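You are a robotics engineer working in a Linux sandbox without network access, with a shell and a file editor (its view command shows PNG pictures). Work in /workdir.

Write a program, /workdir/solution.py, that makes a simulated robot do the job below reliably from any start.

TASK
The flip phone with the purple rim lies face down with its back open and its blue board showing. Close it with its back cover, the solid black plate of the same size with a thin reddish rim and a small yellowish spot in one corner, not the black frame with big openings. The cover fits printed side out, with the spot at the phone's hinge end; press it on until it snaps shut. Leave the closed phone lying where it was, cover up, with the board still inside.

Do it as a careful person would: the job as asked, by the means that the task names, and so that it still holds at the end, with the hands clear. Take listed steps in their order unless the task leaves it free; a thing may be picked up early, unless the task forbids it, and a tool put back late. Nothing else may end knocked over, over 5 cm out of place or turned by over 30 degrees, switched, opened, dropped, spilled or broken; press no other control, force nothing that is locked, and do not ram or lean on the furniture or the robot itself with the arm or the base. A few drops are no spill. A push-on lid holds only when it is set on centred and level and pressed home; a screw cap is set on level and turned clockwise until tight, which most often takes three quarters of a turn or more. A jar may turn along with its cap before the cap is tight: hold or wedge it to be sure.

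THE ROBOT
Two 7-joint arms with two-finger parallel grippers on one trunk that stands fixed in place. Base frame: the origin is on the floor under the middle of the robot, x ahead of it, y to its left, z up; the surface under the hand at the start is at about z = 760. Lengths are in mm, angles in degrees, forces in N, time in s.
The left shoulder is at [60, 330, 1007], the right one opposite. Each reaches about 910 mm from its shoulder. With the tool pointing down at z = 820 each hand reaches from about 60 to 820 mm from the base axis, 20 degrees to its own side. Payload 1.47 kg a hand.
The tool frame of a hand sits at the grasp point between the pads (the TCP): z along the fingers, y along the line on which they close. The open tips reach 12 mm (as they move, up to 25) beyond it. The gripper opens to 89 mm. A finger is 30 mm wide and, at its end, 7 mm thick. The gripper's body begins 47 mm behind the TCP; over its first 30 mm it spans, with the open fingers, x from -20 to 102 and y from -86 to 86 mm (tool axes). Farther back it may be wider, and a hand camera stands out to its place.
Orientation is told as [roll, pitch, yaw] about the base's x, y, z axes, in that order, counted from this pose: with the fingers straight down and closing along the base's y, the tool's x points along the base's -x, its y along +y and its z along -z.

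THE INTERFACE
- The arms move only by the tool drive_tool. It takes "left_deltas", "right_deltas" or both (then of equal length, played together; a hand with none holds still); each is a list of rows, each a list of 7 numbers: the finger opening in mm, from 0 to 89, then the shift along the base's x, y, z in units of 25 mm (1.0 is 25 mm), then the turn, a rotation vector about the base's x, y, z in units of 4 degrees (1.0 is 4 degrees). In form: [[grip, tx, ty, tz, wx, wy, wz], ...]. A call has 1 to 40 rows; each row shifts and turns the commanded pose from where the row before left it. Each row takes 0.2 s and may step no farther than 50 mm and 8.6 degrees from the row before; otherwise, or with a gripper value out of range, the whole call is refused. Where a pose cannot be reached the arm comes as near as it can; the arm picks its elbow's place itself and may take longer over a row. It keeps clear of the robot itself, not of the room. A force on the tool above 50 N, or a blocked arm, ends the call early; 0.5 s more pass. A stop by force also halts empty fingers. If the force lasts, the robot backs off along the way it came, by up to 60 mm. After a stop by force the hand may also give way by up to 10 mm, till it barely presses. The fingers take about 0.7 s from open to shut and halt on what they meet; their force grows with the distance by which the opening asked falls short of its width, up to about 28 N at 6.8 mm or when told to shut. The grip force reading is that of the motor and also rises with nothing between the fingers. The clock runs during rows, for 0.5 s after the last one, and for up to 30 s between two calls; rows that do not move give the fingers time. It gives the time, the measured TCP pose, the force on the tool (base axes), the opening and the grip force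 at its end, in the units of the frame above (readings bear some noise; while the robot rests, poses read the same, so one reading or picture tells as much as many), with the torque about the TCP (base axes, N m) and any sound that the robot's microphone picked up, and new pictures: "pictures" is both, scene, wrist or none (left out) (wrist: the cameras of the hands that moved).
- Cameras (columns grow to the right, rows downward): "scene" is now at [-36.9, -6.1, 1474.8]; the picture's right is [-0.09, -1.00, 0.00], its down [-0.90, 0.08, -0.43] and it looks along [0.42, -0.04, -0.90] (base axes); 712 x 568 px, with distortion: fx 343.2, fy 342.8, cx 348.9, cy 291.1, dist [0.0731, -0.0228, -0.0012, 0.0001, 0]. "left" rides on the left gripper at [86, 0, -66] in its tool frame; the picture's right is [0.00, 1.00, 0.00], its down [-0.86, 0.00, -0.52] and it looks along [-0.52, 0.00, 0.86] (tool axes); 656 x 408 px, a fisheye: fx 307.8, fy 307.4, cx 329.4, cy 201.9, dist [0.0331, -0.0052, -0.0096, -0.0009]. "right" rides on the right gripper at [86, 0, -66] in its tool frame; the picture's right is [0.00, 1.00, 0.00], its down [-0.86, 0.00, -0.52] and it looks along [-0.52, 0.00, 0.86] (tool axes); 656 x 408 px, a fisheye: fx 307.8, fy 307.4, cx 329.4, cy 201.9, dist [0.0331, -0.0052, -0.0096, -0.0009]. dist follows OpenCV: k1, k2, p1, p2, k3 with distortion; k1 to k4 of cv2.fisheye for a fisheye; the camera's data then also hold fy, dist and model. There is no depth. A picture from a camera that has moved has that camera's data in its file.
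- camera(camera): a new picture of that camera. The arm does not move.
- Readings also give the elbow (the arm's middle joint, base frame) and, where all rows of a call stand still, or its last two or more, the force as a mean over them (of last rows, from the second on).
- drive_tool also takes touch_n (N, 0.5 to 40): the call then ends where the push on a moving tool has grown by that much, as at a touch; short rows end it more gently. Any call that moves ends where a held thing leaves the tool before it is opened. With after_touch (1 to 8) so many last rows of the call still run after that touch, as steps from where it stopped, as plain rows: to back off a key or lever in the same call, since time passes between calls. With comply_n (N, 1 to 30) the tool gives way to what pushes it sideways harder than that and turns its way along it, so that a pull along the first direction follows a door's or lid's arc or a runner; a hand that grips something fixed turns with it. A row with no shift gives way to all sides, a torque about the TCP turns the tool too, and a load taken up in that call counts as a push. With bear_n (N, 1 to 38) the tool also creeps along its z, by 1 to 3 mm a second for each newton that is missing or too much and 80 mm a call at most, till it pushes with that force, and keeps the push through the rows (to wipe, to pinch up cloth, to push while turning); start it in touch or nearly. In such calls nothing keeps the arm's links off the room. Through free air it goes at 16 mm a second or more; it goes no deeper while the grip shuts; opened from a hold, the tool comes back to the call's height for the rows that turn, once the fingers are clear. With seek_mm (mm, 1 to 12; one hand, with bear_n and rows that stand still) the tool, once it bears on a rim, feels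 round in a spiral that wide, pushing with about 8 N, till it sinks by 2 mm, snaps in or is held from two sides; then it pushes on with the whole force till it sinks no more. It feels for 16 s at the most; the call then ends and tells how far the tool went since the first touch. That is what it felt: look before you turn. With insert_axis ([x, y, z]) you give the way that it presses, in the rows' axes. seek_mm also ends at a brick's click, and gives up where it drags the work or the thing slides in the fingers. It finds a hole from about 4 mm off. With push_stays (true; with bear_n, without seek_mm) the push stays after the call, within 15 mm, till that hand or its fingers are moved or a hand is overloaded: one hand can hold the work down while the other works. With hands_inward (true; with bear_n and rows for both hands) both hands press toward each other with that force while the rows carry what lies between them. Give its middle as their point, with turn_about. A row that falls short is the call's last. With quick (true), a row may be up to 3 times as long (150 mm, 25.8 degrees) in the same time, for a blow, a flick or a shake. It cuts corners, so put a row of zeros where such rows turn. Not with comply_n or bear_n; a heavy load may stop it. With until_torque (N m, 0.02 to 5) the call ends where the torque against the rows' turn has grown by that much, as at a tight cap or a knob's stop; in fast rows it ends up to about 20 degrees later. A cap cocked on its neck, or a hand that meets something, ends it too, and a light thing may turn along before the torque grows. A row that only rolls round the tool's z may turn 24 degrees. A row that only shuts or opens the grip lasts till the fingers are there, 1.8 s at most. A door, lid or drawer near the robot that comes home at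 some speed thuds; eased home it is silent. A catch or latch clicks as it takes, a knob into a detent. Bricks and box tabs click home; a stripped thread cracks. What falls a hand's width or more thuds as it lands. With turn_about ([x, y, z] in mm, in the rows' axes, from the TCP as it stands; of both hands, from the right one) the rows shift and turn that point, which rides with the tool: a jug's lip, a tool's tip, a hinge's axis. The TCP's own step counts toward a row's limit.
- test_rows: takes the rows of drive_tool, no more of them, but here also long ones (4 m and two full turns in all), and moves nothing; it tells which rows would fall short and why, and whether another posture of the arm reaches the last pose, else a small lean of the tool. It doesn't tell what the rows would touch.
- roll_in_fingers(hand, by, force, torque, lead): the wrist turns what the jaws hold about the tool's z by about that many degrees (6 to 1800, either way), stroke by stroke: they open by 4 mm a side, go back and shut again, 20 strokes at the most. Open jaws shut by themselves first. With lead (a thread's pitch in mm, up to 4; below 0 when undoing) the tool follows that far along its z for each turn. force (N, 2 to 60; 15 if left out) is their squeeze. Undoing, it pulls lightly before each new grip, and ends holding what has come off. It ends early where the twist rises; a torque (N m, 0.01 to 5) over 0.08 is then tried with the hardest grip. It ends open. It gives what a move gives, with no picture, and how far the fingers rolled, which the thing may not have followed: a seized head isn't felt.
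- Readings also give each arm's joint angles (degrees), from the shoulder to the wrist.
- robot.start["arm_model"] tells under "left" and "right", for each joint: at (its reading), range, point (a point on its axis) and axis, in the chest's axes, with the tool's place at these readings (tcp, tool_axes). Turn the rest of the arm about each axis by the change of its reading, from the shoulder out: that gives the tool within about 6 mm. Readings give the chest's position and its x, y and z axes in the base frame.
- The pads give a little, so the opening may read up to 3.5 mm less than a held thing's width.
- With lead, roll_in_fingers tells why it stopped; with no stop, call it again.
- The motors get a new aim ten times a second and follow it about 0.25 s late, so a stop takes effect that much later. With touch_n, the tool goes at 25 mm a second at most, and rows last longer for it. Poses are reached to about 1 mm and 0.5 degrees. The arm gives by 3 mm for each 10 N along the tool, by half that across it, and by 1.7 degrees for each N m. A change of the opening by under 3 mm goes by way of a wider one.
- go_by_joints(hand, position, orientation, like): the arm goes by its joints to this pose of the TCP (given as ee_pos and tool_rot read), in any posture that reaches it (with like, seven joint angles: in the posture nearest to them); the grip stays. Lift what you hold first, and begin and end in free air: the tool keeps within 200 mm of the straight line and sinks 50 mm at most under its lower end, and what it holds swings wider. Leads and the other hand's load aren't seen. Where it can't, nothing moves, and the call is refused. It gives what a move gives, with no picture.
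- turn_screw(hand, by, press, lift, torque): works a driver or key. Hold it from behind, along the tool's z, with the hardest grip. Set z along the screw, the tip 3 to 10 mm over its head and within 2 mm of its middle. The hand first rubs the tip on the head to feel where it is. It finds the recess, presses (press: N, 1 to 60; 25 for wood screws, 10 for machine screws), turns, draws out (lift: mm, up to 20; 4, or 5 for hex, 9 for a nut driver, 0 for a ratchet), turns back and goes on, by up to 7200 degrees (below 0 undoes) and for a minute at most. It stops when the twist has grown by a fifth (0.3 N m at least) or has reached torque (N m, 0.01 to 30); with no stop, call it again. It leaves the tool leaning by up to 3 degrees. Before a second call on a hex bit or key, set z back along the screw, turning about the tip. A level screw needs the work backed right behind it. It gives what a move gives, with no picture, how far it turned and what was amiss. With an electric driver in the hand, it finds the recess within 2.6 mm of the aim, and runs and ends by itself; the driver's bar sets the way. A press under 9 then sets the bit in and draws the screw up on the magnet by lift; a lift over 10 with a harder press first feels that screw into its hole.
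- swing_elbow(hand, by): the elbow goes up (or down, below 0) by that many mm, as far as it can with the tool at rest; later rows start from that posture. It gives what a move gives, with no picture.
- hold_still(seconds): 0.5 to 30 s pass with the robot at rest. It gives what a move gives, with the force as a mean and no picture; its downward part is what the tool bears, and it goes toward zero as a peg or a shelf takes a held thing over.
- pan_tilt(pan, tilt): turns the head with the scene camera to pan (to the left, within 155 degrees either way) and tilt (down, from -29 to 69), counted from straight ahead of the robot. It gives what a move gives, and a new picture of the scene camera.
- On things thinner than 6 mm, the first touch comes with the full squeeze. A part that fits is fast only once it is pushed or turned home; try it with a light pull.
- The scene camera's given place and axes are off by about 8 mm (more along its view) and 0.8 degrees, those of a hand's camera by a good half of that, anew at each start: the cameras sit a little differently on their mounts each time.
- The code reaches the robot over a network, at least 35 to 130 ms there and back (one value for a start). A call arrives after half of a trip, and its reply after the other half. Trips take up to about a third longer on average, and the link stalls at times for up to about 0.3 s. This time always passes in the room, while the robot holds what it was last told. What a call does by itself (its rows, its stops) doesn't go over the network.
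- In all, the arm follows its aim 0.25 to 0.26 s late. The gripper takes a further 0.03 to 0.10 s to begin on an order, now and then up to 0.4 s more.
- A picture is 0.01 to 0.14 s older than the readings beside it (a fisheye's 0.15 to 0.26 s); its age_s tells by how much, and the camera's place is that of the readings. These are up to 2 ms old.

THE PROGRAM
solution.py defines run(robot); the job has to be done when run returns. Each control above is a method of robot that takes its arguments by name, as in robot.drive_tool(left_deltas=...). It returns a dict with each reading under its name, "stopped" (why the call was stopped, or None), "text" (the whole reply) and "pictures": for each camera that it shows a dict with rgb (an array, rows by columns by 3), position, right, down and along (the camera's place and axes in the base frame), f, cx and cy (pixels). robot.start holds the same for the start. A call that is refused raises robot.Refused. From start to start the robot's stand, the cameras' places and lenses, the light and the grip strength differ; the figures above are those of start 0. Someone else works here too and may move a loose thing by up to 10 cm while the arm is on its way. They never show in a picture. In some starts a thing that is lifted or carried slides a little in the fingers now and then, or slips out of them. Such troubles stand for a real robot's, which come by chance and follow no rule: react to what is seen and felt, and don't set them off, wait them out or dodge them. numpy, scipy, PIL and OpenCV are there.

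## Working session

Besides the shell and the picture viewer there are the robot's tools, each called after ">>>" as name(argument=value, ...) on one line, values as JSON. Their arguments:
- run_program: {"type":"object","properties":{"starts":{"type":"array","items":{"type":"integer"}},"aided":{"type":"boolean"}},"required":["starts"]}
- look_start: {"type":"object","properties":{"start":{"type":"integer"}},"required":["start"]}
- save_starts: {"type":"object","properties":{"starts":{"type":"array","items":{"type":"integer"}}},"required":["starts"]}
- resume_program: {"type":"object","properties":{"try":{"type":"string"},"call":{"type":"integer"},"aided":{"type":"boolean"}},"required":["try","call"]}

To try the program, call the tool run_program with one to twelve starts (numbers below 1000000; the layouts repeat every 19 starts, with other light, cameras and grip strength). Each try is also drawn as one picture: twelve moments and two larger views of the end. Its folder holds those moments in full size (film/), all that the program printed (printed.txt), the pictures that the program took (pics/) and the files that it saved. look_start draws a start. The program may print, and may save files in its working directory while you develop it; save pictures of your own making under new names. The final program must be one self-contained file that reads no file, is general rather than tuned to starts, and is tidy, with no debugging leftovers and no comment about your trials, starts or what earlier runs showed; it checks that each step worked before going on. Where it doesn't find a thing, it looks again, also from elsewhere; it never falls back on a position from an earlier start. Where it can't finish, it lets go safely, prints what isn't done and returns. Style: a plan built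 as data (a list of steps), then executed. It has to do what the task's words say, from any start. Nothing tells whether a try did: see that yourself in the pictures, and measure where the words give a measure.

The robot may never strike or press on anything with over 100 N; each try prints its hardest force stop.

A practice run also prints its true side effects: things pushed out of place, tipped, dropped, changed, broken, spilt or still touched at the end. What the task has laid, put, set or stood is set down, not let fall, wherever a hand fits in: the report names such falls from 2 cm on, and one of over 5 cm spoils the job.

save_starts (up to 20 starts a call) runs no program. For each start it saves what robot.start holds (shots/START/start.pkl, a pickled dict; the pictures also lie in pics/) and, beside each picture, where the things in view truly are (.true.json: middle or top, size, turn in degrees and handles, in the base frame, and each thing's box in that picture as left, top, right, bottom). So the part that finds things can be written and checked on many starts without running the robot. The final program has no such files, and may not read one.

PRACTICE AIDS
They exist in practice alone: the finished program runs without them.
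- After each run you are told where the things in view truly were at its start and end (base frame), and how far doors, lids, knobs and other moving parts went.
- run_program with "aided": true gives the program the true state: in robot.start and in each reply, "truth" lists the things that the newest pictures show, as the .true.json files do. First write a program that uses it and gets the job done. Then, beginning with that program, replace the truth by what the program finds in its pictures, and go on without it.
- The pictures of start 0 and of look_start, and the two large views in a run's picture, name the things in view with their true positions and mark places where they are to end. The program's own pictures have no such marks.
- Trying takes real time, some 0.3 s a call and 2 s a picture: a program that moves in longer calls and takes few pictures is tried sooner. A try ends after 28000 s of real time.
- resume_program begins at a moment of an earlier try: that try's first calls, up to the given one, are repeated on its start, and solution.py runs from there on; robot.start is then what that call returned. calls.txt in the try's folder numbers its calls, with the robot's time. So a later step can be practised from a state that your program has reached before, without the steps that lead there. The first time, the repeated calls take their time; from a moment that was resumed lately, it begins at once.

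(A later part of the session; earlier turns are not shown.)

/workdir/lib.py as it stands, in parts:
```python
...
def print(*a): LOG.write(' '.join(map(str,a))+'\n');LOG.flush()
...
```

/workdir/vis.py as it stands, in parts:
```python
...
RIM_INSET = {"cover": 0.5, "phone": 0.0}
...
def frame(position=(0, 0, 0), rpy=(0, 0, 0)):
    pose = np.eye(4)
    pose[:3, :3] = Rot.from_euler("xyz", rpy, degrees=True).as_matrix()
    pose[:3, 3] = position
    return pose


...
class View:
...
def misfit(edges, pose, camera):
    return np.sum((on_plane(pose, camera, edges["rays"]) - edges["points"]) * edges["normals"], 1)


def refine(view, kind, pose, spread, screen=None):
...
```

View /workdir/pics/m.png

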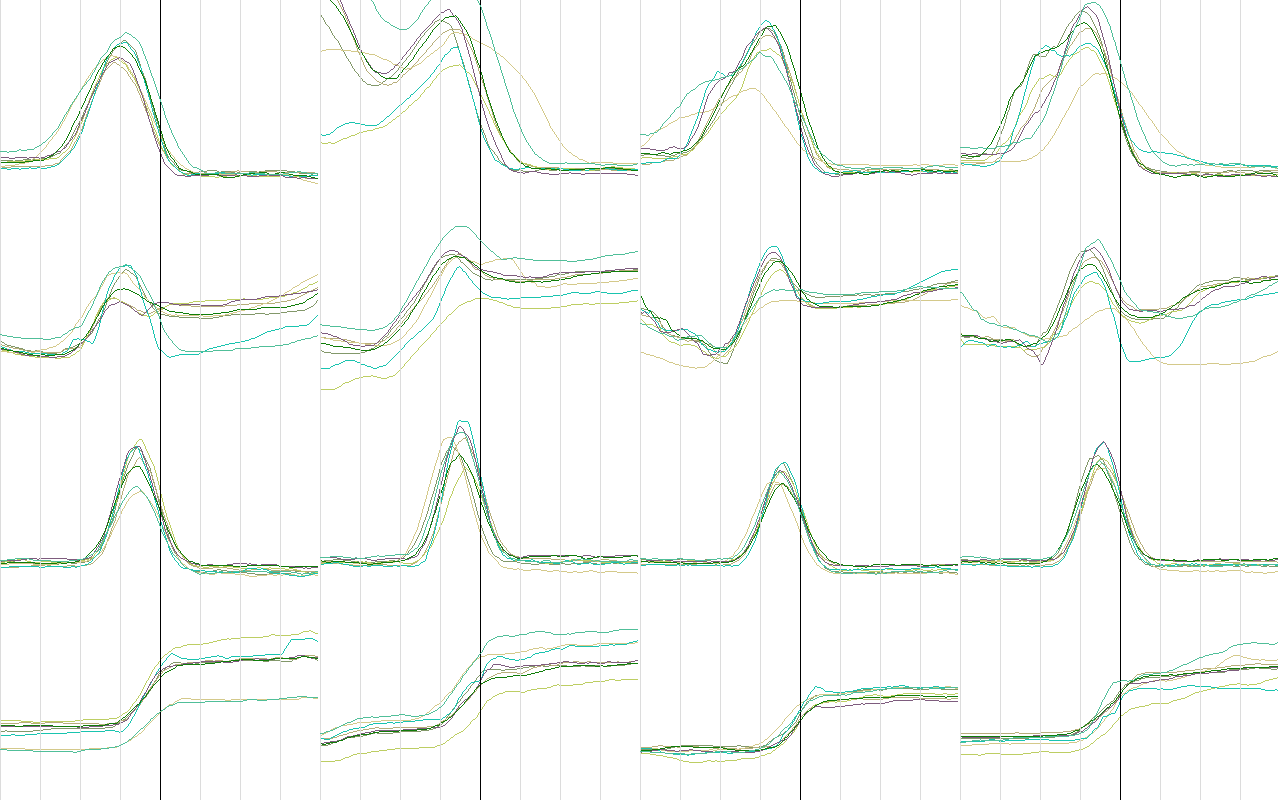

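```bash
cd /workdir && cat > t3.py <<'E'
import pickle,time
import vis
from vis import *
vis.RIM_INSET.update(cover=1.0,phone=0.25)
np.set_printoptions(precision=2,suppress=True,linewidth=200)
def zoom(r,k):
    rad=np.hypot(r[:,0],r[:,1]);a=np.arctan2(rad,r[:,2])*(1+k/100)
    return np.c_[np.sin(a)*r[:,0]/rad,np.sin(a)*r[:,1]/rad,np.cos(a)]
for s in (3,4,5,6,7,9,10,11):
    D={d['tag']:d for d in pickle.load(open(f'runs/010_start{s}/data.pkl','rb'))}
    tr=D['survey']['truth'];C=frame(tr['phone back cover']['centre'][:2]+[761.5]);P=frame(tr['flip phone']['centre'][:2]+[779])
    obs=[];M=np.eye(4)
    for it in range(2):
      obs=[]
      for tag in ('survey','coverA','coverB','pre')[:3+it]:
        v=View(D[tag]['pic'],M);p=C
        if it==0 and s==6: p=frame((6,0,-13))@C
        for i in range(2): p,e,r=refine(v,'cover',p,np.array([20,20,20,2,2,20.]))
        obs.append((v,e))
      for mode in ('none','size','f','both'):
        def res(p):
            M=frame(p[:3],p[3:6])
            return np.concatenate([misfit(dict(e,rays=zoom(e['rays'],p[8]*(mode in('f','both')))),C,v.nominal@M)-np.abs(e['normals'][:,:2])@p[6:8]*(mode in('size','both')) for v,e in obs])
        f=least_squares(res,np.zeros(9),loss='cauchy',f_scale=.2)
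        if mode=='none': M=frame(f.x[:3],f.x[3:6])
        if it: print(s,mode,f.x,'rms %.3f'%np.sqrt(np.mean(f.fun**2)),np.array([np.sqrt(np.mean(x**2)) for x in np.split(f.fun,np.cumsum([len(e['rays']) for v,e in obs])[:-1])]))
E
python t3.py
```

```text
3 none [ 4.4   3.77  4.36 -0.07  0.11  0.43  0.    0.    0.  ] rms 0.129 [0.1  0.16 0.15 0.09]
3 size [ 4.46  3.84  4.61 -0.06  0.09  0.45 -0.15 -0.01  0.  ] rms 0.108 [0.09 0.1  0.15 0.06]
3 f [ 4.33  3.78  4.81 -0.07  0.14  0.43 -0.01 -0.    0.25] rms 0.126 [0.09 0.15 0.16 0.09]
3 both [ 4.46  3.84  4.6  -0.06  0.09  0.45 -0.15 -0.01 -0.  ] rms 0.108 [0.09 0.1  0.15 0.06]
4 none [ 3.32  1.1   4.41 -0.13  0.15  0.27  0.    0.    0.  ] rms 0.146 [0.13 0.15 0.12 0.18]
4 size [ 3.26  1.09  4.11 -0.13  0.18  0.29  0.11  0.11  0.  ] rms 0.136 [0.21 0.08 0.09 0.13]
4 f [ 3.04  0.89  5.44 -0.2   0.25  0.27 -0.03  0.    0.57] rms 0.132 [0.1  0.15 0.11 0.16]
4 both [ 2.69  0.71  5.8  -0.26  0.38  0.26  0.2   0.15  1.05] rms 0.097 [0.1  0.09 0.09 0.11]
5 none [ 1.43  1.83  1.02 -0.19  0.17 -0.12  0.    0.    0.  ] rms 0.189 [0.19 0.26 0.11 0.16]
5 size [ 1.27  1.78  0.42 -0.19  0.22 -0.13  0.24  0.17  0.  ] rms 0.193 [0.32 0.16 0.11 0.1 ]
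5 f [ 1.25  1.43  2.31 -0.32  0.23 -0.13 -0.01  0.    0.72] rms 0.180 [0.14 0.27 0.1  0.16]
5 both [ 0.96  1.14  2.53 -0.4   0.33 -0.15  0.27  0.18  1.22] rms 0.142 [0.14 0.19 0.11 0.12]
6 none [ -1.26  -2.94 -12.08   0.28   0.17   0.13   0.     0.     0.  ] rms 0.225 [0.15 0.36 0.17 0.14]
6 size [ -1.2   -2.66 -11.11   0.34   0.13   0.1   -0.27  -0.11   0.  ] rms 0.192 [0.12 0.2  0.25 0.18]
6 f [ -1.38  -2.95 -11.02   0.28   0.21   0.14   0.    -0.     0.54] rms 0.228 [0.12 0.39 0.16 0.13]
6 both [ -1.19  -2.65 -11.19   0.34   0.12   0.1   -0.28  -0.11  -0.04] rms 0.191 [0.12 0.19 0.25 0.18]
7 none [ 2.19  3.18 10.56  0.27  0.37  0.45  0.    0.    0.  ] rms 0.201 [0.17 0.32 0.12 0.13]
7 size [ 2.12  3.06 10.18  0.24  0.4   0.44  0.11  0.16  0.  ] rms 0.162 [0.1  0.26 0.13 0.11]
7 f [ 2.17  3.18 10.62  0.27  0.38  0.45 -0.    0.    0.04] rms 0.201 [0.17 0.31 0.12 0.13]
7 both [ 1.58  2.48 11.29  0.09  0.61  0.41  0.39  0.24  0.94] rms 0.165 [0.1  0.19 0.24 0.09]
9 none [-3.84 -2.13  6.52 -0.14 -0.36 -0.13  0.    0.    0.  ] rms 0.157 [0.16 0.15 0.12 0.19]
9 size [-3.89 -2.34  6.48 -0.19 -0.35 -0.14 -0.08  0.08  0.  ] rms 0.144 [0.13 0.11 0.1  0.21]
9 f [-4.08 -2.19  8.05 -0.16 -0.28 -0.16  0.    0.    0.86] rms 0.134 [0.14 0.14 0.11 0.15]
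9 both [-4.28 -2.15  8.   -0.15 -0.21 -0.17  0.14  0.15  1.13] rms 0.108 [0.1  0.07 0.08 0.15]
10 none [ 5.64 -0.15 -0.62 -0.01 -0.36 -0.73  0.    0.    0.  ] rms 0.156 [0.23 0.11 0.14 0.09]
10 size [ 5.65 -0.15 -0.47 -0.01 -0.37 -0.74 -0.09 -0.01  0.  ] rms 0.145 [0.2  0.13 0.13 0.09]
10 f [ 5.14 -0.47  1.02 -0.11 -0.19 -0.78 -0.06  0.    0.9 ] rms 0.125 [0.13 0.11 0.15 0.1 ]
10 both [ 5.13 -0.48  1.03 -0.11 -0.19 -0.78 -0.    0.03  0.92] rms 0.124 [0.13 0.1  0.15 0.1 ]
11 none [-1.53  1.08  1.53  0.31  0.18  0.4   0.    0.    0.  ] rms 0.160 [0.19 0.11 0.08 0.22]
11 size [-1.54  0.9   1.56  0.26  0.18  0.41 -0.09  0.03  0.  ] rms 0.158 [0.16 0.1  0.07 0.25]
11 f [-1.75  0.64  3.08  0.18  0.25  0.39  0.06  0.    0.85] rms 0.146 [0.12 0.12 0.08 0.23]
11 both [-1.91  0.63  3.06  0.16  0.3   0.38  0.1   0.1   1.05] rms 0.136 [0.12 0.1  0.08 0.22]
```

```bash
cd /workdir && python - <<'E'
import pickle,json
s=pickle.load(open('shots/0/start.pkl','rb'))
print(s.keys())
for h in ('right','left'):
    m=s['arm_model'][h];print(h,json.dumps(m)[:1500])
for i in range(19):
    s=pickle.load(open(f'shots/{i}/start.pkl','rb'));print(i,s['right_ee_pos'],s['right_joint angles'],s['right_elbow'],s['left_ee_pos'],s['left_joint angles'])
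E
```

```text
dict_keys(['stopped', 'text', 'time', 'left_ee_pos', 'left_tool_rot', 'left_contact_force', 'left_ft_torque', 'left_width', 'left_finger_force', 'left_joint angles', 'left_elbow', 'right_ee_pos', 'right_tool_rot', 'right_contact_force', 'right_ft_torque', 'right_width', 'right_finger_force', 'right_joint angles', 'right_elbow', 'chest position', 'chest axes', 'head pan, tilt', 'pictures', 'arm_model'])
right {"at": [52.73, -10.01, -24.45, 122.25, -4.48, 66.94, -149.64], "range": [[-175.0, 175.0], [-116.0, 118.0], [-175.0, 175.0], [-3.0, 181.0], [-175.0, 175.0], [-95.0, 178.0], [-175.0, 175.0]], "point": [[60.0, -330.0, 0.0], [60.0, -330.0, 0.0], [29.2, -370.5, 288.5], [75.0, -346.2, 296.8], [376.0, -176.8, 233.8], [376.0, -176.8, 233.8], [441.6, -138.4, 136.8]], "axis": [[0.0, 0.0, 1.0], [-0.7958, 0.6056, 0.0], [-0.1052, -0.1383, 0.9848], [-0.4776, 0.8757, 0.0719], [0.7939, 0.4651, -0.3917], [-0.5055, 0.8628, 0.0001], [-0.0001, 0.0, -1.0]], "slides": [false, false, false, false, false, false, false], "tcp": [441.6, -138.4, -13.0], "tool_axes": [[-1.0, 0.0, 0.0001], [0.0, 1.0, 0.0], [-0.0001, 0.0, -1.0]]}
left {"at": [94.07, -26.19, -69.23, 118.22, -25.56, 73.3, -145.19], "range": [[-175.0, 175.0], [-116.0, 118.0], [-175.0, 175.0], [-3.0, 181.0], [-175.0, 175.0], [-95.0, 178.0], [-175.0, 175.0]], "point": [[60.0, 330.0, 0.0], [60.0, 330.0, 0.0], [69.2, 459.0, 262.9], [117.0, 438.8, 271.1], [422.0, 267.7, 240.1], [422.0, 267.7, 240.1], [484.6, 224.4, 143.2]], "axis": [[0.0, 0.0, -1.0], [0.9975, -0.071, 0.0], [-0.0313, -0.4402, -0.8974], [0.4133, 0.8117, -0.4126], [-0.7871, 0.5463, 0.2864], [0.5704, 0.8214, 0.0008], [-0.0014, 0.0, 1.0]], "slides": [false, false, false, false, false, false, false], "tcp": [484.8, 224.4, -6.6], "tool_axes": [[-1.0, -0.0006, -0.0014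], [-0.0006, 1.0, 0.0], [0.0014, 0.0, -1.0]]}
0 [441.6, -138.5, 994.1] [52.7, -10.0, -24.5, 122.2, -4.5, 66.9, -149.6] [75.9, -346.9, 1304.5] [484.7, 224.4, 1000.4] [94.1, -26.2, -69.2, 118.2, -25.6, 73.3, -145.2]
1 [418.4, -197.6, 1029.2] [80.3, -31.0, -48.4, 124.5, -23.2, 78.2, -138.7] [78.6, -455.0, 1275.8] [451.3, 101.4, 970.8] [29.7, -3.1, 0.6, 119.8, 0.0, 63.3, -149.7]
2 [434.9, -158.6, 1055.8] [85.7, -22.9, -50.9, 115.5, -18.0, 79.8, -139.6] [96.4, -416.9, 1290.6] [520.6, 176.8, 978.0] [9.5, 2.7, 9.1, 112.0, -0.5, 65.3, -161.2]
3 [434.5, -160.4, 1051.4] [85.6, -23.4, -51.0, 116.4, -18.4, 79.3, -139.5] [91.2, -420.1, 1289.0] [422.0, 189.8, 1014.1] [38.5, -17.8, -15.3, 126.6, -4.9, 70.7, -154.4]
4 [419.3, -195.8, 1013.9] [80.5, -30.4, -49.5, 126.5, -23.4, 75.6, -138.6] [80.3, -453.4, 1278.5] [452.9, 94.6, 1009.3] [26.0, -3.6, 4.8, 114.0, 0.3, 69.6, -149.3]
5 [632.1, -197.6, 978.7] [-23.1, 30.3, 48.2, 84.5, -22.9, 75.4, -153.1] [238.9, -361.6, 1242.1] [481.0, 232.3, 989.5] [92.5, -27.5, -68.8, 120.6, -27.0, 72.0, -144.9]
6 [461.8, -231.2, 993.7] [95.7, -39.1, -65.9, 122.5, -36.0, 78.4, -136.1] [120.1, -491.5, 1247.2] [412.9, 209.2, 1019.1] [37.8, -21.2, -16.3, 128.6, -6.1, 72.0, -155.5]
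7 [438.8, -274.0, 999.4] [79.9, -38.9, -57.1, 127.7, -32.6, 78.1, -142.8] [78.2, -497.8, 1251.6] [435.9, 155.8, 998.5] [39.5, -12.0, -13.5, 124.1, -3.0, 67.6, -152.6]
8 [437.8, -150.5, 992.4] [83.5, -18.6, -52.3, 123.8, -15.7, 68.6, -141.5] [95.5, -399.0, 1295.1] [565.8, 324.1, 1003.7] [111.2, -48.7, -82.2, 100.5, -48.2, 88.8, -145.7]
9 [440.4, -143.1, 1064.0] [86.9, -19.2, -51.8, 112.2, -15.3, 80.3, -140.6] [97.7, -397.2, 1294.3] [415.7, 203.3, 1036.8] [38.3, -20.5, -15.9, 125.1, -5.7, 74.8, -155.1]
10 [388.7, -250.9, 1068.0] [73.9, -41.6, -41.8, 124.8, -26.3, 88.9, -139.3] [49.3, -498.9, 1250.4] [445.0, 127.2, 1034.7] [40.8, -8.6, -12.1, 114.9, -1.9, 73.5, -150.6]
11 [459.9, -205.5, 977.5] [93.5, -29.5, -66.1, 124.5, -28.4, 70.8, -139.4] [117.3, -454.2, 1274.7] [422.5, 189.2, 1030.6] [38.8, -18.0, -15.2, 124.1, -4.9, 73.4, -154.3]
12 [371.4, -123.5, 1072.9] [61.7, -22.5, -22.9, 119.8, -8.7, 81.2, -138.2] [47.5, -398.8, 1297.6] [489.9, 243.0, 976.0] [79.9, -14.9, -63.6, 122.0, -14.7, 65.4, -156.7]
13 [548.8, -349.6, 1041.0] [-104.4, -26.9, 86.3, 101.3, 27.2, 81.5, 157.1] [143.6, -217.6, 1267.6] [506.9, 197.8, 993.7] [11.3, -1.6, 5.1, 114.3, 0.2, 67.3, -163.6]
14 [424.1, -185.7, 1059.3] [82.5, -28.6, -48.2, 118.3, -21.1, 82.2, -139.0] [84.5, -444.4, 1279.8] [412.8, 209.0, 1026.9] [38.0, -21.3, -16.2, 127.3, -6.1, 73.3, -155.4]
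15 [400.5, -232.2, 1063.1] [76.4, -37.9, -43.7, 123.3, -25.2, 86.4, -139.0] [60.0, -482.4, 1260.6] [436.4, 153.9, 997.6] [39.5, -11.7, -13.4, 124.0, -2.9, 67.5, -152.4]
16 [458.7, -212.6, 1007.3] [94.4, -33.9, -63.8, 121.0, -30.9, 77.5, -137.5] [117.1, -468.6, 1262.2] [426.3, 180.0, 1017.3] [38.9, -16.3, -14.8, 124.9, -4.4, 71.0, -153.9]
17 [424.4, -185.1, 1063.5] [82.5, -28.3, -48.1, 117.6, -20.9, 82.7, -139.1] [86.9, -442.1, 1279.7] [403.0, 227.7, 1057.0] [36.6, -24.7, -16.1, 125.1, -6.8, 78.9, -156.8]
18 [432.5, -164.6, 1034.1] [82.7, -23.2, -49.8, 119.7, -18.0, 76.4, -140.3] [89.4, -417.6, 1288.9] [422.5, 189.1, 1059.4] [38.7, -18.2, -14.8, 119.6, -4.7, 78.1, -154.4]
```

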